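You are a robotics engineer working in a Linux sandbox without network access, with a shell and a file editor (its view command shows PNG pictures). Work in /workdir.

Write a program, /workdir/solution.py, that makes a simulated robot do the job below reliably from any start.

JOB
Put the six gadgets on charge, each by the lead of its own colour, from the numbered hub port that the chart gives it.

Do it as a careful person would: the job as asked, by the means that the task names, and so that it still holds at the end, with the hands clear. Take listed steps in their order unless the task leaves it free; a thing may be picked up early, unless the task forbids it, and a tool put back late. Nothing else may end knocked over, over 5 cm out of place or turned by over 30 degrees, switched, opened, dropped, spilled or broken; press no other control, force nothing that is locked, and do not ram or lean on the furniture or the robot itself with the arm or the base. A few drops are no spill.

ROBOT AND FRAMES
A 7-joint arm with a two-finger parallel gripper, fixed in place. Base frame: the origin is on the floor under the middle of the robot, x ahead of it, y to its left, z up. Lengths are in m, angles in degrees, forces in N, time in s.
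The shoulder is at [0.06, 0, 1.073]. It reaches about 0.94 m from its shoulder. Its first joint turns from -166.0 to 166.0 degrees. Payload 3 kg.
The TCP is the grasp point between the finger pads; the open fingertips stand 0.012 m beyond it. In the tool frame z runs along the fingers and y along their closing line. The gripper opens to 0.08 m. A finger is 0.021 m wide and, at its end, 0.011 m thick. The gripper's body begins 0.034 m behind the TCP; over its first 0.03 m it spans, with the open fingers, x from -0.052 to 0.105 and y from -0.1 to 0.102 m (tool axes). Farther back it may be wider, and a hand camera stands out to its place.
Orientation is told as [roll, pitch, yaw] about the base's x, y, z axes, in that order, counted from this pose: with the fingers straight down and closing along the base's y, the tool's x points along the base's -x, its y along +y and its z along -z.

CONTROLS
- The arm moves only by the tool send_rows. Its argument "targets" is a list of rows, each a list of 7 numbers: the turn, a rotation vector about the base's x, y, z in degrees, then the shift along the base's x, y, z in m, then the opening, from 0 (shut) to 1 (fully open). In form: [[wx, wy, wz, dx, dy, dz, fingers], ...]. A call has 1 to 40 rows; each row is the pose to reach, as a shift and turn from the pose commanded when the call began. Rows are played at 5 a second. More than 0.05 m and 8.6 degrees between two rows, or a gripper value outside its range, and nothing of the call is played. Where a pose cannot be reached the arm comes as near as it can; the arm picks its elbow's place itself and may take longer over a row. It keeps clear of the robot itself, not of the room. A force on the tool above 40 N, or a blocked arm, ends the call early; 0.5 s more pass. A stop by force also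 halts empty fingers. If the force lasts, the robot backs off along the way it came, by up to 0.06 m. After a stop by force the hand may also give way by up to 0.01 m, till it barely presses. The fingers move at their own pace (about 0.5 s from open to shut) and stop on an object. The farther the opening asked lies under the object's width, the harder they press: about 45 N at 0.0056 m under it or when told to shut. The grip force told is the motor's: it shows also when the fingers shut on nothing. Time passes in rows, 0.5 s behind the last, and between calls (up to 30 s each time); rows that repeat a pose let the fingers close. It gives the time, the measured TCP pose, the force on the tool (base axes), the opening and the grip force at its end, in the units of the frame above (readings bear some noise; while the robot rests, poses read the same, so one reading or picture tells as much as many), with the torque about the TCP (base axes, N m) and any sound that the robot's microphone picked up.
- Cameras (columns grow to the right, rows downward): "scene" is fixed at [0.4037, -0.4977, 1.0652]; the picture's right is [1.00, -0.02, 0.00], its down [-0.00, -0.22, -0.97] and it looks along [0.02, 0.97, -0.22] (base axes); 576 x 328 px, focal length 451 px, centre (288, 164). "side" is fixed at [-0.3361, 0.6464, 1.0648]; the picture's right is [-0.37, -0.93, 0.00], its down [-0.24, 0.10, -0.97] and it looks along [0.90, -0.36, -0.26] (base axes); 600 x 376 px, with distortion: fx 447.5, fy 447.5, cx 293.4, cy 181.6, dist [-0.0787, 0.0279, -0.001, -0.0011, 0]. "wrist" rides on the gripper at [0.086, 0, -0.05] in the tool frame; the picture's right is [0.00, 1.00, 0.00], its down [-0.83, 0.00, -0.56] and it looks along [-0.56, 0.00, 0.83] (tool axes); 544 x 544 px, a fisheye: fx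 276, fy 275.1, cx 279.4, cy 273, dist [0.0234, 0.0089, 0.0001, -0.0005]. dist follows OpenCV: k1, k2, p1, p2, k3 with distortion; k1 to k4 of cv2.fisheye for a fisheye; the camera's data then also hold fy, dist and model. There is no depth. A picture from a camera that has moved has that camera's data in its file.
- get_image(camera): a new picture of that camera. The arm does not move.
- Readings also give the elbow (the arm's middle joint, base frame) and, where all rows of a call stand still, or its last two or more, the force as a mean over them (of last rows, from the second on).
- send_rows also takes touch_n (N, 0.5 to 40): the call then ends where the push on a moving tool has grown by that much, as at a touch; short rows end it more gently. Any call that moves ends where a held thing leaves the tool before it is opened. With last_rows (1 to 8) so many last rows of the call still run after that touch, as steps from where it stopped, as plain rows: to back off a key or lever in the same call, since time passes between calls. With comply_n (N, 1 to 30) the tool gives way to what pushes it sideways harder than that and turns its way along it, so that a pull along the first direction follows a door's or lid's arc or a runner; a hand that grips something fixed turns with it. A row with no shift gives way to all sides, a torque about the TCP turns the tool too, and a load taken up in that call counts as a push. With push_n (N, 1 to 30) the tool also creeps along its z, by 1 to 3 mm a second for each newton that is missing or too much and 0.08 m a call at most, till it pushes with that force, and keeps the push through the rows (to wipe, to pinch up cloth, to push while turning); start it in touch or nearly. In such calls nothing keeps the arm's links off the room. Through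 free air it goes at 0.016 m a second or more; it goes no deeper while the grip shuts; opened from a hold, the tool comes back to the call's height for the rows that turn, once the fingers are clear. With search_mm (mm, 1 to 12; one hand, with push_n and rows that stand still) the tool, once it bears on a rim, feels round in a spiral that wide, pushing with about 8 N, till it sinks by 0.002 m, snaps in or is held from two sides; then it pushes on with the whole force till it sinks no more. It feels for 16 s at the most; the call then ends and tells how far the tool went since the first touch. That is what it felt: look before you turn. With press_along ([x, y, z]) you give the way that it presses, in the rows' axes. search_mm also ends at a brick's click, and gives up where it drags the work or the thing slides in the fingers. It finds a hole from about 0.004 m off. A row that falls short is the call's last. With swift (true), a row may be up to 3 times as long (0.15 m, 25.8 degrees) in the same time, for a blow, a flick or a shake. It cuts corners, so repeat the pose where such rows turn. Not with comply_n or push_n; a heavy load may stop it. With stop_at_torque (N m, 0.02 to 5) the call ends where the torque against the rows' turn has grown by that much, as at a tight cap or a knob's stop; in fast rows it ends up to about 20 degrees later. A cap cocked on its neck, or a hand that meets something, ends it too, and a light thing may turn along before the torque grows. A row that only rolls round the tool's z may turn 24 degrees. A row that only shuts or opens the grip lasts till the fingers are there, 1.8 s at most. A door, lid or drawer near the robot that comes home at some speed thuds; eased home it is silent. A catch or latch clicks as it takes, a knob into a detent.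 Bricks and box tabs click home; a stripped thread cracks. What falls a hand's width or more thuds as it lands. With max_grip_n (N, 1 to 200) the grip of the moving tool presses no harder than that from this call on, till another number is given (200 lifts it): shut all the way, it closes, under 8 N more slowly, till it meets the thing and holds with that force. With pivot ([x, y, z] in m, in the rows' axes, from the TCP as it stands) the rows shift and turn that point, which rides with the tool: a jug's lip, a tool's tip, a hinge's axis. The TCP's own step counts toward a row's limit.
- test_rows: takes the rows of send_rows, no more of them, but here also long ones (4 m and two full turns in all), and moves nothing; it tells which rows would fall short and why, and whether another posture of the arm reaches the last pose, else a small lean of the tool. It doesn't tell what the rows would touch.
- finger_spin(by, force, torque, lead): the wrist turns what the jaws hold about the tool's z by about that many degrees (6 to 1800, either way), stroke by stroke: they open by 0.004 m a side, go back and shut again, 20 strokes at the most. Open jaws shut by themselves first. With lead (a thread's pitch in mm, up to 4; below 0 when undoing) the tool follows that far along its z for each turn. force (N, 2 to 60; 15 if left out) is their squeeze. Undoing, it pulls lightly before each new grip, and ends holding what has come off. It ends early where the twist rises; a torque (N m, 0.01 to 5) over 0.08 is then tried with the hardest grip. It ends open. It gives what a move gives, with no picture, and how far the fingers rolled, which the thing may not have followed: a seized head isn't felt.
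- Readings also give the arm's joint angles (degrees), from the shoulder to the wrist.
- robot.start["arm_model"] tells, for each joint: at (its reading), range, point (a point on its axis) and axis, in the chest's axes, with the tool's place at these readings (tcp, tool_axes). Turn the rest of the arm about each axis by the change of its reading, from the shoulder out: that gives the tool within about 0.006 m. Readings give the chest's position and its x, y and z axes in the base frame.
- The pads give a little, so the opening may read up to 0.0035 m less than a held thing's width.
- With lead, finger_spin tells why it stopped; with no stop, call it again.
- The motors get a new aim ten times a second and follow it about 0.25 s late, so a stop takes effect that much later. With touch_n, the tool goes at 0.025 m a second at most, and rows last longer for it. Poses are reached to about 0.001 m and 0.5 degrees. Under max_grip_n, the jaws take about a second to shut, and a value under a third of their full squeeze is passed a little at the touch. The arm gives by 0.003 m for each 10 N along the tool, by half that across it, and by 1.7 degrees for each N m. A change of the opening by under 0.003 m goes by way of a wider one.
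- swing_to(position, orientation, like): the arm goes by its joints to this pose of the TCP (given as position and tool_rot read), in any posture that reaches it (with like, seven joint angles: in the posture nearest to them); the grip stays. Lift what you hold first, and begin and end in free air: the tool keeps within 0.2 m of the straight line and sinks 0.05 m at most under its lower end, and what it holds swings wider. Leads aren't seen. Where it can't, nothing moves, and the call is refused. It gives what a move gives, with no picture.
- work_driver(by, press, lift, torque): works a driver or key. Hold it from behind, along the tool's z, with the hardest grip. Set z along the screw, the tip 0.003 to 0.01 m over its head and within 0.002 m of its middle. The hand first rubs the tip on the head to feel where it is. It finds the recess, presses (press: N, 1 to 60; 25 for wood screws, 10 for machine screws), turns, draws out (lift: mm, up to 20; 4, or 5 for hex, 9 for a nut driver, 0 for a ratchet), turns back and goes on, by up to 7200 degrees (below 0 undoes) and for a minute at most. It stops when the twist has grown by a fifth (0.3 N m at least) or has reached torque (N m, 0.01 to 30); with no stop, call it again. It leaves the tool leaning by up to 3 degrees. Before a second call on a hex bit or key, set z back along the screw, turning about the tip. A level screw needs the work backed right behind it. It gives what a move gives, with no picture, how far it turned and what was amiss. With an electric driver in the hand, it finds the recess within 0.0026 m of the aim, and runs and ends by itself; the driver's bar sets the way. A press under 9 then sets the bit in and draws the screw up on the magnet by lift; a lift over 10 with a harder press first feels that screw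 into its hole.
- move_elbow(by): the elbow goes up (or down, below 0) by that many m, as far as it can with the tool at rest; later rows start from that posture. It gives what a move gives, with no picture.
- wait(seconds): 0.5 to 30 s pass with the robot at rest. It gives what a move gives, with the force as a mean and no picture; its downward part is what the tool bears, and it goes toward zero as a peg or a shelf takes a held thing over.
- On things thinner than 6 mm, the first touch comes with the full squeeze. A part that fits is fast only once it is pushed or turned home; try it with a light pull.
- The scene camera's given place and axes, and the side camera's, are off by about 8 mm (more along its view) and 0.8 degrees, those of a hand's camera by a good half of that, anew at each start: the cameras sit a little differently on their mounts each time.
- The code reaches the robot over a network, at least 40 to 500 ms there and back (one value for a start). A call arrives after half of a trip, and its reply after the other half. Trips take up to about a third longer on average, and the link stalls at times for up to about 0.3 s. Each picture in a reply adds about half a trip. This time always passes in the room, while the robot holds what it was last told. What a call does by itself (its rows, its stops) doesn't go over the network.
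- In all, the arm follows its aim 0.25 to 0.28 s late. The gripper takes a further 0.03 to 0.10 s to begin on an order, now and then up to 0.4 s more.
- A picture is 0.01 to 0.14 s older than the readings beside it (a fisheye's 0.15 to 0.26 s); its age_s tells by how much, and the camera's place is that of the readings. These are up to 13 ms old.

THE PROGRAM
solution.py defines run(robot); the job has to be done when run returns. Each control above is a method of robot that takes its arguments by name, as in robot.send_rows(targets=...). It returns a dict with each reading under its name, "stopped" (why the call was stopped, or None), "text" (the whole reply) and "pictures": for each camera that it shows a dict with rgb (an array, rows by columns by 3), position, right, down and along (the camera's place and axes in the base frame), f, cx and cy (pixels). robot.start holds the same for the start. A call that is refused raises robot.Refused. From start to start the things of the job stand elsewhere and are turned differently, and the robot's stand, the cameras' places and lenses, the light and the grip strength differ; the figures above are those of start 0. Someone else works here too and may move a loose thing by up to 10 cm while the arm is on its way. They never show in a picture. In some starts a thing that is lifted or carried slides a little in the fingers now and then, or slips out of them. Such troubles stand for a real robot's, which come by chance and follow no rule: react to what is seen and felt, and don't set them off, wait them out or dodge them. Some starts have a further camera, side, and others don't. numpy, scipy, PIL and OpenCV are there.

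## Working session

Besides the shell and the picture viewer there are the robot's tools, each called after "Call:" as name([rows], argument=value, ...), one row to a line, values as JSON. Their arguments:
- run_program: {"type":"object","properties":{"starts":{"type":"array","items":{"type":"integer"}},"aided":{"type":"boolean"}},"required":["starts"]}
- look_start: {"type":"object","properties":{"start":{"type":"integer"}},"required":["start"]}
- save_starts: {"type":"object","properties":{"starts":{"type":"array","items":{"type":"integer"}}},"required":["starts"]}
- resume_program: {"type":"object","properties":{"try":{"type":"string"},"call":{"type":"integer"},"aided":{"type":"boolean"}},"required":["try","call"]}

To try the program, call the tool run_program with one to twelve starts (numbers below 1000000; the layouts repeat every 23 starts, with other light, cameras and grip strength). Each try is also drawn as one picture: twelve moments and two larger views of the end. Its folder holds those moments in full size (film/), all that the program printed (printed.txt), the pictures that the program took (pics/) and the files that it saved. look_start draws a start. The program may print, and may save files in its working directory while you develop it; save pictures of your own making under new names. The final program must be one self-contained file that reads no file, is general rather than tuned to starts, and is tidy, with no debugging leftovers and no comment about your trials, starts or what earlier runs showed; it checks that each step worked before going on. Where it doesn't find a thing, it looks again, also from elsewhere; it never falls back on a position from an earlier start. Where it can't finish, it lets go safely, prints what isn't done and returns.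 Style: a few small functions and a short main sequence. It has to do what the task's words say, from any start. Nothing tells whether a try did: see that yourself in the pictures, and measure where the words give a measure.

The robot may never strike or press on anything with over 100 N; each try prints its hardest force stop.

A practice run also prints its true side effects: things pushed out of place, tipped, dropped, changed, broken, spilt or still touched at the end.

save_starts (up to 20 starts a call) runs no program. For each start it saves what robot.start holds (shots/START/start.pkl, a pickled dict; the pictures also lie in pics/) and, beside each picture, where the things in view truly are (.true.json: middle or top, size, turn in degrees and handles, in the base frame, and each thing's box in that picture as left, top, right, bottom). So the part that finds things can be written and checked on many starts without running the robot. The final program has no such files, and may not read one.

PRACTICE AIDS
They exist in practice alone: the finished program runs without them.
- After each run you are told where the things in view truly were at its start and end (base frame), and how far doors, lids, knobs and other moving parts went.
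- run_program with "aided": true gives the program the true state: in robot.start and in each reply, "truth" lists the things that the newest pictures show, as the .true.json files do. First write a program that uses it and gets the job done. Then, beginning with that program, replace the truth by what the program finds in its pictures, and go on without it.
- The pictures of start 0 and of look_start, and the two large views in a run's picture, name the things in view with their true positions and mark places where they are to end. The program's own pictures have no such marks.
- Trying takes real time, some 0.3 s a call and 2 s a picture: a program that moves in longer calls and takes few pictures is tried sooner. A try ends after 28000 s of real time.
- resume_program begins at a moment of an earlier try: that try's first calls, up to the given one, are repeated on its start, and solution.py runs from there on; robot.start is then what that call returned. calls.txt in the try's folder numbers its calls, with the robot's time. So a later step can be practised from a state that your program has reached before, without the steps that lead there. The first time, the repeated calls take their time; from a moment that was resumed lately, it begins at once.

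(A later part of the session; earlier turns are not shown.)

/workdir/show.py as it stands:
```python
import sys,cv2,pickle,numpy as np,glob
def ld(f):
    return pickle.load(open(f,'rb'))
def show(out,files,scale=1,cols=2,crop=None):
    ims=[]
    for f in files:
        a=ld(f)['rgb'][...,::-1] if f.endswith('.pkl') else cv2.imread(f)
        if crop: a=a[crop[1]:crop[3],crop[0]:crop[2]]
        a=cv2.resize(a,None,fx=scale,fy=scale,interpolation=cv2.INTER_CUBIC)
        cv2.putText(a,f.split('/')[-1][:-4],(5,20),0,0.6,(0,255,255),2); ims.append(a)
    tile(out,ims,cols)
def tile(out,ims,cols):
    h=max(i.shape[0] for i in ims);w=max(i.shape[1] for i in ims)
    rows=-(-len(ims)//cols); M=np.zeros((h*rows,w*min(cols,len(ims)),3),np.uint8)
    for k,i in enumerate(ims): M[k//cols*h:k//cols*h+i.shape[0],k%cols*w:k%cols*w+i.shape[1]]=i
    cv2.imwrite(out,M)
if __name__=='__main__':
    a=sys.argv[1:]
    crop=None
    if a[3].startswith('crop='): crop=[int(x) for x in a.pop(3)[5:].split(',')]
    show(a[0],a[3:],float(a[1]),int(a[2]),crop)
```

```bash
cd /workdir && cat src/c_station.py src/d_arm.py
```

```text
# ---------------------------------------------------------------- hub, gadgets and chart

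def facing(away):
    """Axes of the work: to the right, away from the robot, up."""
    away = unit([away[0], away[1], 0.0])
    return np.array([np.cross(away, UP), away, UP]).T


def digit_rows(flat, step, shortest, longest):
    """Rows of six light marks on a dark ground: (clearness, first, last) in pixels, best first."""
    size = int(longest / 11 / step) | 1
    marks = cv2.morphologyEx(flat, cv2.MORPH_TOPHAT, np.ones((size, size), np.uint8))
    marks = cv2.GaussianBlur(marks, (0, 0), size / 8)
    spots = np.argwhere((marks == ndimage.maximum_filter(marks, size)) & (marks > 0.15))
    first, last = (spots[k] for k in np.triu_indices(len(spots), 1))
    length = np.linalg.norm(last - first, axis=1) * step
    first, last = (end[(length > shortest) & (length < longest)] for end in (first, last))
    line = first[:, None] + (last - first)[:, None] * np.linspace(0, 1, 11)[:, None]
    values = ndimage.map_coordinates(marks, line.transpose(2, 0, 1), order=1)
    clearness = values[:, ::2].min(1) - values[:, 1::2].max(1)
    return [(clearness[k], first[k], last[k]) for k in np.argsort(-clearness) if clearness[k] > 0.08]


def hub_likeness(view, origin, axes):
    """How well the picture agrees with a grey, numbered hub at origin and a wooden rack behind it."""
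    us, vs = span(0.24, 0.003), span(0.08, 0.003)
    u, v = np.meshgrid(us, vs)
    expected = np.zeros(u.shape + (2,), np.float32)
    expected[v > 0.02] = (-0.6, -0.6)
    expected[(np.abs(u) < 0.187) & (np.abs(v + 0.015) < 0.03)] = (-0.8, 0.6)
    expected[(np.abs(u) < 0.18) & (np.abs(u % PORT_PITCH - 0.03) < 0.006) & (np.abs(v + 0.022) < 0.009)] = (0.3, 0.3)
    shown = tones(view.sample(grid(origin, axes, us, vs))) @ np.float32([[1, 0], [0, -1], [0, 1]])
    return cv2.matchTemplate(shown, cv2.blur(expected, (3, 3)), cv2.TM_CCOEFF_NORMED)[0, 0]


def spot_hub(view, top=0.77, step=0.002):
    """The middle of the port row and the axes of the work, from the hub's numbers; or None."""
    points = grid(np.append(view.tcp[:2], top), np.eye(3), span(0.7, step), span(0.7, step))
    flat = np.where(view.shows(points), view.sample(points, tones(view.rgb))[..., 0], 6).astype(np.float32)
    best, found = 0.55, None
    for _, first, last in digit_rows(flat, step, 4.5 * PORT_PITCH, 5.5 * PORT_PITCH)[:12]:
        first, last = points[tuple(first)], points[tuple(last)]
        middle, away = (first + last) / 2, np.cross(UP, last - first)
        axes = facing(away * np.sign(away @ (middle - SHOULDER)))
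        likeness = hub_likeness(view, middle + 0.022 * axes[:, 1], axes)
        DEBUG.setdefault('like',[]).append(round(float(likeness),2))
        if likeness > best:
            best, found = likeness, (middle + 0.022 * axes[:, 1], axes)
    return found


def slot_score(view, middle, axes, reach, size, step=0.0005):
    """How much a level patch round middle looks like a dark slot with a light rim, point by point."""
    u, v = np.meshgrid(span(size[0] / 2 + 0.003, step), span(size[1] / 2 + 0.0025, step))
    edge = np.maximum(np.abs(u) - size[0] / 2, np.abs(v) - size[1] / 2)
    patterns = [cv2.GaussianBlur(np.select([edge < 0, edge < 0.001], [-1, rim]).astype(np.float32), (0, 0), 0.0006 / step)
                for rim in (0.3, 2.5)]
    us, vs = (span(half + step * (count // 2), step) for half, count in zip(reach, edge.shape[::-1]))
    patch = view.sample(grid(middle, axes, us, vs), view.light)
    patch += 3.0 * (np.indices(patch.shape).sum(0) % 2).astype(np.float32)
    points = grid(middle, axes, span(reach[0], step), span(reach[1], step))
    score = np.max([cv2.matchTemplate(patch, pattern, cv2.TM_CCOEFF_NORMED) for pattern in patterns], 0)
    return np.where(view.shows(points), score, 0), points


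def best_slot(view, score, points):
    """The pixel of the clearest slot in a score, or None."""
    at, value = peak(score)
    if value < 0.6 or min(at) == 0 or min(np.array(score.shape) - 1 - at) == 0:
        return None
    return view.pixels(np.array([ndimage.map_coordinates(points[..., k], at[:, None], order=1)[0] for k in range(3)]))


def port_places(origin, axes):
    return origin + np.outer((np.arange(6) - 2.5) * PORT_PITCH, axes[:, 0])


def port_sightings(view, origin, axes, reach):
    """(view, port, pixel) of the ports; the row as a whole is sought within reach first."""
    ports = port_places(origin, axes)
    scores = [slot_score(view, port, axes, (reach, reach), PORT_SIZE) for port in ports]
    together = sum(ndimage.maximum_filter(score, 11) for score, _ in scores)
    shift = grid(0, axes, span(reach, 0.0005), span(reach, 0.0005))[np.unravel_index(
        np.argmax(cv2.blur(together.astype(np.float32), (7, 7))), together.shape)]
    pixels = [best_slot(view, *slot_score(view, port + shift, axes, (0.006, 0.005), PORT_SIZE)) for port in ports]
    return [(view, number, pixel) for number, pixel in enumerate(pixels) if pixel is not None]


def calibrate(views, origin, axes):
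    """Fits the hub's place and the camera's mount to the ports as they show in the views."""
    mount, guess = views[0].mount, np.concatenate([origin, [azimuth(axes[:, 1])], views[0].mount])

    def errors(values):
        mount[:] = values[4:]
        ports = port_places(values[:3], facing(heading(values[3])))
        return np.concatenate([view.pixels(ports[number]) - pixel for view, number, pixel in seen]
                              + [mount / np.repeat([0.02, 0.02], 3)])

    for reach in (0.022, 0.003):
        seen = [entry for view in views for entry in port_sightings(view, origin, axes, reach)]
        if len(seen) < 3 * len(views):
            raise Trouble("the hub's ports do not show")
        guess = least_squares(errors, guess, loss="cauchy", f_scale=1.5 if reach > 0.01 else 0.7, x_scale="jac").x
        origin, axes = guess[:3], facing(heading(guess[3]))
    if np.median(np.abs(errors(guess))) > 1.0:
        raise Trouble("the hub's ports do not fit together")
    DEBUG.update(err=errors(guess),seen=seen)
    return origin, axes


def triangulate(sightings, guess):
    """The point that shows at the given (view, pixel)s, and its worst error in pixels."""
    fit = least_squares(lambda point: np.concatenate([view.pixels(point) - pixel for view, pixel in sightings]),
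                        guess, x_scale=0.001)
    return fit.x, np.abs(fit.fun).max()


def socket_candidates(views, origin, axes, step=0.001):
    """Places behind the hub where several views agree on a slot, clearest first."""
    middle, maps = origin + axes @ [0, 0.06, 0.085], []
    for view in views:
        score, _ = slot_score(view, middle, axes, (0.38, 0.06), SOCKET_SIZE, step / 2)
        maps.append((ndimage.maximum_filter(score, 3).astype(np.float32), (view.eye() - middle) @ axes))
    heights, us, vs = span(0.06, step), span(0.34, step), span(0.03, step)
    votes = np.zeros((len(heights), len(vs), len(us)), np.float32)
    for layer, height in zip(votes, heights):
        scores = []
        for score, eye in maps:
            scale = eye[2] / (eye[2] - height)
            warp = np.array([[2 * scale, 0, ((us[0] - eye[0]) * scale + eye[0] + 0.38) * 2 / step],
                             [0, 2 * scale, ((vs[0] - eye[1]) * scale + eye[1] + 0.06) * 2 / step]])
            scores.append(cv2.warpAffine(score, warp, layer.shape[::-1], flags=cv2.WARP_INVERSE_MAP + cv2.INTER_LINEAR))
        layer[:] = np.sort(scores, 0)[-2] + 0.1 * np.mean(scores, 0)
    tops = np.argwhere((votes == ndimage.maximum_filter(votes, 13)) & (votes > 0.55))
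    tops = sorted(tops, key=lambda top: -votes[tuple(top)])
    DEBUG['votes']=[votes[tuple(top)] for top in tops]
    return [middle + axes @ [us[column], vs[row], heights[layer]] for layer, row, column in tops]


def measure_socket(views, guess, axes):
    """The socket's place and the colour of the top round it, or None."""
    seen = [(view, best_slot(view, *slot_score(view, guess, axes, (0.003, 0.003), SOCKET_SIZE))) for view in views]
    seen = [(view, pixel) for view, pixel in seen if pixel is not None and unit(view.eye() - guess)[2] > 0.55]
    if len(seen) < 2:
        return None
    place, error = triangulate(seen, guess)
    beside = grid(place, axes, np.array([-16, -13, -10, 10, 13, 16]) / 1000, span(0.002, 0.002))
    nearest = max((view for view, _ in seen), key=lambda view: unit(view.eye() - place)[2])
    DEBUG['e']=(error,len(seen))
    return (place, np.median(nearest.sample(beside), (0, 1))) if error < 1.0 else None


def name_colours(samples):
    """Names six colour samples, each colour once, whatever the light: (mismatch, names)."""
    found, known = tones(np.array(samples)), tones(np.array(list(PAINT.values()), float))
    gap = ((found - found.mean(0))[:, None] - (known - known.mean(0))) * [0.6, 1, 1]
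    cost = np.linalg.norm(gap, axis=-1)
    rows, columns = linear_sum_assignment(cost)
    return cost[rows, columns].max(), [list(PAINT)[column] for column in columns]


def find_sockets(views, origin, axes):
    """The socket of each gadget by its colour."""
    found = [measure_socket(views, guess, axes) for guess in socket_candidates(views, origin, axes)[:14]]
    found = [entry for entry in found if entry]
    row, kept = np.median([place @ axes[:, 1] for place, _ in found[:5]] or [0]), []
    for place, colour in found:
        if abs(place @ axes[:, 1] - row) < 0.008 and all(abs((place - other) @ axes[:, 0]) > 0.05 for other, _ in kept):
            kept.append((place, colour))
    mismatch, names = name_colours([colour for _, colour in kept[:6]]) if len(kept) >= 6 else (1, [])
    DEBUG['sock']=mismatch
    if mismatch > 0.6:
        raise Trouble("the gadgets' sockets do not all show")
    return {name: place for name, (place, _) in zip(names, kept)}


def read_chart(views, origin, axes, step=0.001):
    """The port (0 to 5) of each colour, from the lines that end over the chart's numbers."""
    sheet, readings = axes @ turn([1, 0, 0], 60), []
    points = grid(origin + axes @ [0, 0.146, 0.1], sheet, span(0.22, step), span(0.06, step))
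    for view in views:
        flat = np.where(view.shows(points), view.sample(points, tones(view.rgb))[..., 0], 6).astype(np.float32)
        for _, first, last in digit_rows(flat, step, 0.19, 0.30)[:3]:
            ends = sorted((points[tuple(first)], points[tuple(last)]), key=lambda end: end @ axes[:, 0])
            for shift in grid(0, sheet, span(0.005, 0.001), span(0.018, 0.003) + 0.034).reshape(-1, 3):
                stubs = np.linspace(*ends, 6)[None] + shift
                if view.shows(stubs).all():
                    readings.append(name_colours(view.sample(stubs)[0]))
    mismatch, names = min(readings, default=(1, []))
    DEBUG['chart']=mismatch
    if mismatch > 0.5:
        raise Trouble("the chart cannot be read")
    return {name: port for port, name in enumerate(names)}


class Station:
    """Where the hub, the sockets and the table are, and which port each colour gets."""

    def __init__(self, arm):
        top, self.axes = self.search(arm)
        self.origin = top - HUB_HEIGHT * UP
        away, views = self.axes[:, 1], []
        for place, tool in [((0, -0.08, 0.25), leaning(away, 0, -1)), ((0, -0.07, 0.16), leaning(-away, 25))] + [
                ((u, -0.02, 0.21), leaning(away, 40)) for u in (0.24, 0.09, -0.09, -0.24)]:
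            arm.travel(self.at(*place), tool)
            views.append(arm.look())
        top, self.axes = calibrate(views, top, self.axes)
        self.origin, self.ports = top - HUB_HEIGHT * UP, port_places(top, self.axes)
        self.right, self.away = self.axes[:, 0], self.axes[:, 1]
        self.sockets = find_sockets(views[2:], top, self.axes)
        self.chart = read_chart(views, top, self.axes)

    @staticmethod
    def search(arm):
        for bearing in (20, -20, 60, -60, 0, 40):
            arm.travel(SHOULDER + 0.08 * UP + 0.36 * heading(bearing), leaning(heading(bearing), 0, -1))
            found = spot_hub(arm.look())
            if found:
                return found
        raise Trouble("the hub is nowhere to be seen")

    def at(self, u, v, height):
        return self.origin + self.axes @ [u, v, height]

    def local(self, points):
        return (points - self.origin) @ self.axes

    def hides(self, eye, points):
        """Which points are hidden from the eye by the hub or the rack, or lie behind them."""
        eye, points = self.local(eye), self.local(points)
        hidden = np.zeros(points.shape[:-1], bool)
        for part in (0, 0.5, 1):
            u, v, _ = np.moveaxis(points + (eye - points) * part * 0.028 / (eye[2] - 0.005), -1, 0)
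            hidden |= (np.abs(u) < 0.19) & (v > -0.036) | (np.abs(u) < 0.33) & (v > 0.022) | (v > 0.1)
            hidden |= (np.abs(u) < 0.207) & (np.abs(v + 0.008) < 0.014)
        return hidden



    def clearance(self, place, tool):
        """The least gap between the hand and the hub, its plugs, the rack, the gadgets and the chart."""
        boxes = [(0, 0.19, -0.035, 0.017, HUB_HEIGHT), (0, 0.16, -0.008, 0.008, 0.062),
                 (0, 0.33, 0.022, 0.11, 0.03), (0, 0.26, 0.12, 1, 1)]
        boxes += [(u, 0.055, v - 0.02, v + 0.02, top + 0.03) for u, v, top in self.local(np.array([*self.sockets.values()]))]
        middle, half, front, back, top = np.array(boxes).T[..., None]
        u, v, height = self.local(place + HAND @ tool.T).T
        return np.max([np.abs(u - middle) - half, front - v, v - back, height - top], 0).min()
# ---------------------------------------------------------------- the arm

class Joints:
    """The arm's kinematics and a planner for postures that keep off the joint limits."""

    def __init__(self, start):
        model, chest = start["arm_model"], np.array(start["chest axes"]).T
        self.zero = np.array(model["at"])
        self.low, self.high = np.array(model["range"]).T
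        self.points = np.array(model["point"]) @ chest.T + start["chest position"]
        self.axes = unit(np.array(model["axis"]) @ chest.T)
        self.tcp = chest @ model["tcp"] + start["chest position"]
        self.tool = matrix(rotvec(chest @ np.array(model["tool_axes"]).T))

    def forward(self, path):
        """Tool places, tool axes and Jacobians per degree for an array of postures."""
        spins = matrix((self.axes * np.radians(path - self.zero)[..., None]).reshape(-1, 3)).reshape(-1, 7, 3, 3)
        total, shift = np.tile(np.eye(3), (len(path), 1, 1)), 0
        points, axes = np.zeros((2, len(path), 7, 3))
        for k in range(7):
            points[:, k], axes[:, k] = total @ self.points[k] + shift, total @ self.axes[k]
            total = total @ spins[:, k]
            shift = points[:, k] - total @ self.points[k]
        places = total @ self.tcp + shift
        jacobians = np.concatenate([np.cross(axes, places[:, None] - points), axes], -1)
        return places, total @ self.tool, np.radians(jacobians.transpose(0, 2, 1))

    def misfit(self, path, poses, weights, any_roll):
        """Residuals of each posture (pose error and strain) with their Jacobians."""
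        places, tools, jacobians = self.forward(path)
        wanted = np.array([tool for _, tool in poses])
        errors = np.hstack([places - [place for place, _ in poses], rotvec(tools @ wanted.transpose(0, 2, 1))])
        if any_roll:
            fingers = tools[:-1, :, 2]
            errors[:-1, 3:] = np.cross(wanted[:-1, :, 2], fingers)
            jacobians[:-1, 3:] -= fingers[:, :, None] * (fingers[:, None] @ jacobians[:-1, 3:])
        weights = np.outer(weights, np.repeat([100.0, 8.0], 3))
        below, above = 4 * np.exp((self.low - path) / 12), 4 * np.exp((path - self.high) / 12)
        return (np.hstack([errors * weights, below + above, path[:, 2:3] / 80]),
                np.hstack([jacobians * weights[..., None], (above - below)[..., None] * np.eye(7) / 12,
                           np.tile(np.eye(7)[2] / 80, (len(path), 1, 1))]))

    def relax(self, poses, path, start=None, firmness=1.0, any_roll=False):
        """Improves a path of postures through the poses, the last of them exactly: (cost, path)."""
        path, count = np.array(path, float), len(poses)
        steps = (np.eye(7 * count) - np.eye(7 * count, k=-7)) / 25 * (start is not None)
        weights = np.append(np.full(count - 1, firmness), 20)
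        for _ in range(30):
            moves = steps @ (path - (0 if start is None else start)).ravel()
            errors, jacobians = self.misfit(path, poses, weights, any_roll)
            slope = steps.T @ moves + np.einsum("nij,ni->nj", jacobians, errors).ravel()
            curve = steps.T @ steps + block_diag(*(jacobians.transpose(0, 2, 1) @ jacobians + 2e-4 * np.eye(7)))
            change = -np.linalg.solve(curve, slope).reshape(count, 7)
            if np.abs(change).max() < 0.2:
                break
            path += change * min(1, 20 / np.abs(change).max())
        return moves @ moves + np.sum(errors ** 2), path

    def postures(self, pose):
        """Distinct postures that reach the pose, as (strain, angles), easiest first."""
        found = []
        for forearm in (0, -120, 120):
            seed = np.array([azimuth(pose[0] - SHOULDER), 20, 0, 120, forearm, 30, -45.0])
            tool = self.forward(seed[None])[1][0]
            roll = np.degrees(np.arctan2(tool[:, 1] @ pose[1][:, 0], tool[:, 0] @ pose[1][:, 0]))
            roll *= np.sign(self.axes[6] @ self.tool[:, 2])
            for wrist in {np.clip(roll + k, -150, 150) for k in (-360, 0, 360) if abs(roll + k) < 240}:
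                cost, path = self.relax([pose], [seed + wrist * np.eye(7)[6]])
                if cost < 12 and all(np.abs(path[0] - other).max() > 25 for _, other in found):
                    found.append((cost, path[0]))
        return sorted(found, key=lambda entry: entry[0])

    def plan(self, start, poses, any_roll=False):
        """The easiest path of postures from start through the poses: (cost, path)."""
        parts, paths = np.arange(1, len(poses) + 1)[:, None] / len(poses), []
        for strain, goal in self.postures(poses[-1]):
            path = start + (goal - start) * parts
            for firmness in (0.1, 1.0):
                cost, path = self.relax(poses, path, start, firmness, any_roll)
            paths.append((cost + 3 * strain, path))
        if not paths:
            raise Trouble("a pose is out of reach")
        return min(paths, key=lambda entry: entry[0])

    def shortcuts(self, start, path, slack):
        """Drops the postures that a straight swing of the joints passes closely anyway."""
        def close(passed):
            direct = start + (passed[-1] - start) * np.arange(1, len(passed) + 1)[:, None] / len(passed)
            (places, tools, _), (direct_places, direct_tools, _) = self.forward(passed), self.forward(direct)
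            gap = max(np.abs(places - direct_places).max(), 0.15 * np.abs(tools - direct_tools)[..., 2].max())
            return len(passed) == 1 or gap < slack and np.abs(passed[-1] - start)[4:].sum() < 100
        kept = []
        while len(path):
            far = max(k for k in range(len(path)) if close(path[:k + 1]))
            start, path = path[far], path[far + 1:]
            kept.append(start)
        return kept


class Arm:
    """The robot's controls in terms of tool poses."""

    def __init__(self, robot):
        self.robot, self.joints = robot, Joints(robot.start)
        self.grip, self.mount = 1.0, np.zeros(6)
        self.note(robot.start)

    def note(self, reading):
        self.reading = reading
        self.place, self.tool = tool_pose(reading)
        self.angles = np.array(reading["joint angles"])
        return reading

    def rows(self, poses, **options):
        rows = [[*np.degrees(rotvec(tool @ self.tool.T)), *(place - self.place), self.grip] for place, tool in poses]
        return self.note(self.robot.send_rows(targets=np.array(rows).tolist(), **options))

    def line(self, place, tool=None, step=0.04, **options):
        """Goes straight to a pose. Only with touch_n may the move end early."""
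        goal = (np.asarray(place), self.tool if tool is None else tool)
        count = max(np.linalg.norm(goal[0] - self.place) / step, np.linalg.norm(rotvec(goal[1] @ self.tool.T)) / 0.14)
        poses = between((self.place, self.tool), goal, int(count) + 1)
        for first in range(0, len(poses), 40):
            if self.rows(poses[first:first + 40], **options)["stopped"]:
                break
        if not (options.get("touch_n") and self.reading["stopped"]):
            self.confirm(goal)
        return self.reading

    def confirm(self, goal):
        if self.reading["stopped"]:
            raise Trouble(f"the arm was stopped ({self.reading['stopped']})")
        if np.linalg.norm(goal[0] - self.place) > 0.008 or np.linalg.norm(rotvec(goal[1] @ self.tool.T)) > 0.06:
            raise Trouble("the arm fell short")

    def swing(self, angles, goal=None, splits=2):
        place, tool = goal or (part[0] for part in self.joints.forward(angles[None])[:2])
        angles_xyz = Rotation.from_matrix(tool @ DOWN_TOOL.T).as_euler("xyz", degrees=True)
        try:
            self.note(self.robot.swing_to(position=place.tolist(), orientation=angles_xyz.tolist(), like=angles.tolist()))
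        except self.robot.Refused:
            if splits:
                self.swing((self.angles + angles) / 2, None, splits - 1)
                self.swing(angles, goal, splits - 1)
            else:
                self.line(place, tool)
        self.confirm((place, tool))

    def follow(self, poses, any_roll=False, slack=0.025):
        """Passes near the poses and ends at the last, in postures that keep off the joint limits."""
        _, path = self.joints.plan(self.angles, poses, any_roll)
        *hops, last = self.joints.shortcuts(self.angles, path, slack)
        for angles in hops:
            self.swing(angles)
        self.swing(last, poses[-1])

    def travel(self, place, tool):
        """Goes through free air with an empty hand, turning the wrist whichever way is easier."""
        tilt = np.cross(tool[:, 2], self.tool[:, 2])
        angle = np.arctan2(np.linalg.norm(tilt), tool[:, 2] @ self.tool[:, 2])
        unrolled = matrix(tilt * angle / max(np.linalg.norm(tilt), 1e-9)) @ tool
        self.follow(between((self.place, unrolled), (place, tool), 6), any_roll=True)

    def fingers(self, grip, **options):
        self.grip = grip
        return self.rows([(self.place, self.tool)], **options)

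    def look(self):
        time.sleep(0.25)
        return View(self.robot.get_image(camera="wrist")["pictures"]["wrist"], self.reading, self.mount)


def leaning(pointing, lean, side=1):
    """Tool axes with the fingers tilted by lean towards a level direction; side 1 puts the camera on that side."""
    sin, cos = np.sin(np.radians(lean)), np.cos(np.radians(lean))
    x, z = side * (cos * pointing + sin * UP), sin * pointing - cos * UP
    return np.array([x, np.cross(z, x), z]).T
```

```bash
cd /workdir && cat src/e_plugs.py exp.py devtools.py dev.py
```

```text
# ---------------------------------------------------------------- leads and plugs

def likeness(tone, colour):
    """0 to 1: how much a tone, taken against the table's, is that of a lead."""
    light, red, blue = tone[..., 0], tone[..., 1], tone[..., 2]
    neutral = np.clip(3 - np.hypot(red + 0.03, blue - 0.12) / 0.12, 0, 1)
    if colour == "black":
        return np.clip((-light - 0.3) / 0.45, 0, 1) * neutral
    if colour == "white":
        return np.clip((blue - red - 0.03) / 0.08, 0, 1) * np.clip((light + 0.2) / 0.25, 0, 1) * neutral
    hue = (tones(np.array(PAINT[colour], float)) - tones(np.array(TABLE_PAINT, float)))[1:]
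    along, across = red * hue[0] + blue * hue[1], np.abs(red * hue[1] - blue * hue[0])
    return np.clip((along - across) / (hue @ hue) * 2 - 0.25, 0, 1).astype(np.float32)


@functools.lru_cache(None)
def plug_pattern(width, step):
    """Weights that add up to 1 over a plug's body with its cable behind it and nothing round it."""
    x, y = np.meshgrid(span(0.028, step), np.abs(span(0.017, step)))
    half, end = width / 2 + 1e-6, 0.0124
    parts = [((np.abs(x) < end) & (y < half - 0.002), 0.3),
             ((np.abs(x) < end) & (y < half) & (y >= half - 0.002), 0.35),
             ((np.abs(np.abs(x) - end + 0.0015) < 0.0015) & (y < half), 0.15),
             ((x < -end) & (x > -end - 0.012) & (y < 0.002), 0.2),
             ((np.abs(x) < end) & (y >= half) & (y < half + 0.003), -0.5),
             ((x > end) & (x < end + 0.003) & (y < half + 0.002), -0.1),
             ((x > end + 0.011) & (y < 0.004), -0.3),
             ((x < -end) & (x > -end - 0.012) & (y > 0.004) & (y < half + 0.003), -0.3)]
    return sum(zone * weight / zone.sum() for zone, weight in parts).astype(np.float32)


class Plug:
    """The middle of a plug's body, the level way it points, its width as seen and how well it matched."""

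    def __init__(self, middle, pointing, width, score):
        self.middle, self.pointing, self.width, self.score = middle, pointing, width, score


class Patch:
    """A view laid flat on the table round middle, with how much each point looks like each lead."""

    def __init__(self, view, station, middle, reach, step):
        self.axes, self.step, self.eye = station.axes, step, view.eye()
        self.points = grid(np.append(middle[:2], station.origin[2] + 0.004), self.axes,
                           span(reach[0], step), span(reach[1], step))
        self.seen = view.shows(self.points) & ~station.hides(self.eye, self.points)
        rgb = view.sample(self.points)
        tone, ground = tones(rgb), self.seen & (station.local(self.points)[..., 1] > TABLE_FRONT)
        plain = np.where(ground[..., None], tone, np.median(tone[ground], 0) if ground.any() else 0)
        scale, offset = np.float32([45, 250, 250]), np.float32([0, 128, 160])
        plain = cv2.medianBlur(np.clip(plain * scale + offset + 0.5, 0, 255).astype(np.uint8), int(0.055 / step) | 1)
        self.like = {colour: likeness(tone - (plain - offset) / scale, colour) * ground for colour in PAINT}
        for colour in ("white", "black"):
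            self.like[colour] *= 1 - ndimage.maximum_filter(self.like["blue"], int(0.006 / step) | 1)
        self.rgb=rgb

    def sample(self, image, points):
        at = ((points - self.points[0, 0]) @ self.axes / self.step).astype(np.float32)
        return cv2.remap(image.astype(np.float32), at[..., 0], at[..., 1], cv2.INTER_LINEAR)

    def match(self, colour, middle, bearings, widths, reach, step):
        """The plug that fits best round middle."""
        best, slant = Plug(middle, UP, 0, -1), (middle - self.eye) / (self.eye - middle)[2]
        for bearing in bearings:
            axes = np.array([heading(bearing), heading(bearing + 90)]).T
            shown = self.sample(self.like[colour], grid(middle, axes, span(0.028 + reach, step), span(0.017 + reach, step)))
            patterns = np.array([plug_pattern(round(width + 0.005 * abs(slant @ axes[:, 1]), 3), step) for width in widths])
            scores = np.tensordot(patterns, sliding_window_view(shown, patterns.shape[1:]), [(1, 2), (2, 3)])
            index = np.argmax(scores.max((1, 2)))
            at, score = peak(scores[index])
            if score > best.score:
                best = Plug(middle + axes @ (at[::-1] * step - reach), axes[:, 0], widths[index], score)
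        return best

    def plugs(self, colour):
        """The plugs of a colour, clearest first."""
        size = int(0.009 / self.step) | 1
        bulk = cv2.GaussianBlur(cv2.blur(self.like[colour], (size, size)), (0, 0), 0.003 / self.step)
        tops = np.argwhere((bulk == ndimage.maximum_filter(bulk, 2 * size)) & (bulk > 0.35))
        found = []
        for top in sorted(map(tuple, tops), key=lambda top: -bulk[top])[:6]:
            plug = self.match(colour, self.points[top], range(0, 360, 12), (0.009, 0.013, 0.016), 0.009, 0.001)
            found.append(self.match(colour, plug.middle, azimuth(plug.pointing) + span(8, 2),
                                    np.arange(6, 19) / 1000, 0.002, 0.0005))
        found = sorted((plug for plug in found if plug.score > 0.4 and plug.width > 0.007), key=lambda plug: -plug.score)
        return [plug for k, plug in enumerate(found)
                if all(np.linalg.norm(plug.middle - other.middle) > 0.012 for other in found[:k])]
def overview(arm,W,u=0,h=.25):
    arm.travel(W.at(u,-.10,h),leaning(W.away,0,-1))
    return Patch(snap(arm,'ov'),W,W.at(0,-.13,0),(.42,.15),.001)
def grasp_pose(arm,W,plug,lean):
    best=None
    for off in (0,6,-6,12,-12,18,-18):
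      for side in ((1,) if lean else (1,-1)):
        d=turn(UP,off)@plug.pointing; R=leaning(d,lean,side)
        place=plug.middle-d*(.0051 if lean else 0); place[2]=W.origin[2]+(.0157 if lean else .012)
        Q=arm.joints.postures((place,R)); c=W.clearance(place,R)
        if Q and c>.004:
            cost=Q[0][0]+abs(off)/3+(0 if R[:,0]@W.away<0 else .3)
            if best is None or cost<best[0]: best=cost,place,R,off,c
      if best and best[0]<abs(off)/3+1.5: break
    return best
def take(arm,W,col,plug,lean,width):
    g=grasp_pose(arm,W,plug,lean)
    if not g: raise Trouble('no grasp')
    _,place,R,off,c=g
    arm.travel(place+.13*UP,R); arm.fingers(.5); arm.follow(between((arm.place,arm.tool),(place+.045*UP,R),2))
    P=Patch(snap(arm,'pre'),W,plug.middle,(.06,.06),.0005); ps=P.plugs(col)
    p=min(ps,key=lambda p:np.linalg.norm(p.middle-plug.middle)); print('  refine',(W.local(p.middle)*1000).round(),((p.middle-plug.middle)@W.axes*1000).round(1),'dir',round(azimuth(p.pointing@W.axes)-90),'w',p.width,round(p.score,2),'off',off,'clear',round(c,3))
    _,place,R,off,c=grasp_pose(arm,W,p,lean)
    arm.grip=(width+.008+.025*np.sin(np.radians(abs(off))))/.08
    arm.line(place+.010*UP,R,step=.012); arm.line(place+.001*UP,R,step=.0012,touch_n=2); low=arm.place.copy()
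    arm.fingers(0); print('  took',col,'lean',lean,'#',arm.robot.calls,'touch h',round((low[2]-.74)*1000,1),'h',round((arm.place[2]-.74)*1000,1),'w',arm.reading['grip_width'],'q',arm.angles.round())
    return arm.place[2]-W.origin[2]-.004
def insert(arm,W,hole,off,reach,name):
    R2=leaning(W.away,45,-1); goal=hole-off*W.away+(reach+.007)*UP
    arm.line(goal,R2,step=.015); snap(arm,'above'); print('  above',tstr(tru(arm,name,hole),W),(W.local(hole)*1000).round(1))
    arm.line(goal-.020*UP,R2,step=.002,touch_n=4); print('  touch',((arm.place-hole)@W.axes*1000).round(1),arm.reading.get('heard')); t0=arm.reading['time']
    r=arm.rows([(arm.place,arm.tool)]*3,push_n=13,search_mm=4,press_along=[0,0,-1]); print('  search #',arm.robot.calls,round(r['time']-t0,1),'s',((arm.place-hole)@W.axes*1000).round(1),r.get('heard'),(r['stopped'] or '')[:50],r['ft_force'],tstr(tru(arm,name,hole),W))
    return r.get('heard')
def back(arm,W):
    arm.fingers(.33); arm.line(arm.place-.05*arm.tool[:,2]+.02*UP,step=.02)
    p=W.local(arm.place); arm.follow(between((arm.place,arm.tool),(W.at(p[0],-.12,max(.2,p[2])),arm.tool),3))
def hub_end(arm,W,col):
    v=W.away; P=overview(arm,W); ps=P.plugs(col)[:2]; plug=max(ps,key=lambda p:p.width)
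    off=take(arm,W,col,plug,45,.016)
    port=W.ports[W.chart[col]]; pu=W.local(port)[0]; here=W.local(arm.place); R2=leaning(v,45,-1)
    arm.line(arm.place+.03*UP,step=.015); best=None
    for s in (1,-1):
        high=(W.at(here[0],-.17,.34),leaning(v,45)); over=W.at(pu,-.2,.34)
        poses=between((arm.place,arm.tool),high,4)+[(high[0]+(over-high[0])*f,leaning(v,45)@turn(UP,s*180*f)) for f in np.arange(1,7)/6]+[(W.at(pu,a,b),R2) for a,b in [(-.21,.29),(-.2,.24),(-.14,.19),(-.07,.14),(-.0125,.1)]]
        c=arm.joints.plan(arm.angles,poses)[0]
        if best is None or c<best[0]: best=c,poses,s
    arm.follow(best[1]); print('  roll',best[2],round(best[0]),arm.angles.round()); snap(arm,'laid','scene')
    if not insert(arm,W,port,off,.0265,'hub plug'): raise Trouble('no snap')
    back(arm,W)
def find_free(arm,W,col):
    pu=W.local(W.ports[W.chart[col]])[0]
    P=overview(arm,W,pu,.22); p=P.plugs(col)[0]; print(' free #',arm.robot.calls,(W.local(p.middle)*1000).round(),'dir',round(azimuth(p.pointing@W.axes)-90),'w',p.width,round(p.score,2),'|',tstr(tru(arm,'gadget plug',p.middle),W))
    return p
def restage(arm,W,col,plug,a):
    port=W.ports[W.chart[col]]
    take(arm,W,col,plug,0,.015); h=arm.place[2]
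    d=turn(UP,a)@-W.away; side=np.sign(arm.tool[:,0]@plug.pointing); R=leaning(d,0,side); base=port*[1,1,0]
    arm.line(arm.place+.03*UP,step=.015)
    arm.follow(between((arm.place,arm.tool),(base+.28*d+(h+.05)*UP,R),4))
    arm.line(base+.37*d+(h+.05)*UP,R,step=.003,touch_n=1.2); print('  taut at',round((arm.place-port)@d,3),arm.reading['ft_force'],bool(arm.reading['stopped'])); snap(arm,'taut','scene')
    r=.245/np.cos(np.radians(a))
    arm.line(base+r*d+(h+.015)*UP,R,step=.02); arm.line(base+r*d+(h+.002)*UP,R,step=.006); arm.fingers(.32); arm.line(arm.place+.12*UP); snap(arm,'staged','scene')
def run(robot):
    try: run2(robot)
    except Exception:
        import traceback; print(traceback.format_exc()[-700:])
def run2(robot):
    arm=Arm(Spy(robot)); W=Station(arm); v=W.away
    _pk.dump((W.__dict__,arm.mount),open('station.pk','wb')); dz=.74-W.origin[2]; print('dz',dz); W.origin[2]=.74; W.ports[:,2]+=dz
    for s in W.sockets.values(): s[2]+=dz
    col={0:'green',3:'white',6:'blue',20:'red',21:'yellow',22:'red'}[START]
    hub_end(arm,W,col)
    for a in (0,20,-20,0):
        restage(arm,W,col,find_free(arm,W,col),a)
    off=take(arm,W,col,find_free(arm,W,col),45,.015)
    if arm.reading['grip_width']<.0105: return
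    hole=W.sockets[col]; R2=leaning(v,45,-1); goal=hole-off*v+.05*UP; g=W.local(goal); h=W.local(arm.place)
    arm.line(arm.place+.03*UP,step=.015)
    mid=(W.at((h[0]+g[0])/2,-.10,g[2]+.01),leaning(v,0,-1))
    arm.follow(between((arm.place,arm.tool),mid,4)+between(mid,(goal,R2),5)); show(arm,'over'); snap(arm,'over','scene')
    if insert(arm,W,hole,off,.0245,'gadget plug'):
        back(arm,W); arm.travel(W.at(0,-.1,.25),leaning(v,30)); snap(arm,'end'); snap(arm,'end','scene')
import pickle as _pk
np.set_printoptions(suppress=True,linewidth=200,precision=4)
class Spy:
    """wraps the robot: keeps every picture with its reading"""
    def __init__(s,robot):
        s._r=robot; s.start=robot.start; s.Refused=robot.Refused; s.last=robot.start; s.n=0; s.calls=0; s.tag=''; s.truth=robot.start.get('truth')
    def __getattr__(s,name):
        f=getattr(s._r,name)
        def call(**kw):
            s.calls+=1
            try: r=f(**kw)
            except s.Refused as e: print('    REFUSED #',s.calls,name,e,np.round(s.last['joint angles']),np.round(kw.get('like',[]))); raise
            st=r.get('stopped') or ''
            if st and 'as much as was asked' not in st and 'sank' not in st: print('    STOP #',s.calls,name,st[:110],r.get('position'))
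            if r.get('heard') and r['heard']!='snap': print('    HEARD #',s.calls,r['heard'])
            if name=='swing_to' and np.abs(np.array(r['joint angles'])-kw['like']).max()>12: print('    UNLIKE #',s.calls,np.round(r['joint angles']),np.round(kw['like']))
            if r.get('truth'): s.truth=r['truth']
            if name=='get_image':
                c=dict(r['pictures'][kw['camera']]); c['read']={k:v for k,v in r.items() if k!='pictures'}
                c['last']={k:v for k,v in s.last.items() if k not in('pictures','arm_model')}; c['call']=s.calls
                _pk.dump(c,open(f'{s.n:03d}{s.tag}.pkl','wb')); s.n+=1; s.tag=''
            elif 'position' in r: s.last=r
            return r
        return call
def snap(arm,tag,cam='wrist'):
    arm.robot.tag='_'+tag
    return arm.look() if cam=='wrist' else arm.robot.get_image(camera=cam)
def show(arm,tag=''):
    r=arm.reading; print(tag,'#',arm.robot.calls,'t',r['time'],r['position'],r['tool_rot'],'F',r['ft_force'],'w',r['grip_width'],'q',np.round(r['joint angles']),r['stopped'] or '')
import os as _os, builtins as _b
def print(*a,**k):
    with open('log.txt','a') as f: _b.print(*a,file=f,**k)
try: START=int(_os.getcwd().split('start')[-1])
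except Exception: START=-1
TRUE_ORDER=['red','blue','green','yellow','white']
def tru(arm,name,near):
    return min([t for t in arm.robot.truth if t['name']==name],key=lambda t:np.linalg.norm(np.array(t['centre'])-near))
def tstr(t,W):
    c=(np.array(t['centre'])-W.origin)@W.axes*1000
    return f"{t['name']} {c.round()} yaw {(t['yaw']-azimuth(W.axes[:,0])+90)%180-90:.0f} tilt {t['tilt']} z {np.round((np.array(t['foot_top_z'])-.74)*1000)}"
def load_station(arm,path):
    d,m=_pk.load(open('/workdir/runs/'+path+'/station.pk','rb')); W=Station.__new__(Station); W.__dict__.update(d); arm.mount[:]=m; return W
import glob,pickle,time,sys
for _f in sorted(glob.glob('src/[a-y]_*.py')): exec(compile(open(_f).read(),_f,'exec'))
from show import ld,tile
np.set_printoptions(suppress=True,linewidth=200,precision=4)
def V(f,mount=None):
    c=ld(f); v=View(c,c['last'],np.zeros(6) if mount is None else mount); v.truth=c['read'].get('truth'); return v
def station(path):
    W=Station.__new__(Station)
    if glob.glob(f'runs/{path}/station.pk'): d,m=ld(f'runs/{path}/station.pk'); W.__dict__.update(d)
    else:
        O,A,m=ld(f'runs/{path}/cal.pk'); W.origin=O-.03*UP; W.axes=A; W.right,W.away=A[:,0],A[:,1]
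    return W,m
def paint(P):
    im=np.full(P.seen.shape+(3,),110.)*(.5+.5*P.seen[...,None])
    for c,l in P.like.items():
        col={'white':(255,255,255),'black':(0,0,0)}.get(c,PAINT[c]); im=im*(1-l[...,None])+l[...,None]*np.array(col)
    return np.ascontiguousarray(im[::-1,:,::-1].astype(np.uint8))
def raw(P): return np.ascontiguousarray(P.rgb[::-1,:,::-1].astype(np.uint8))
```

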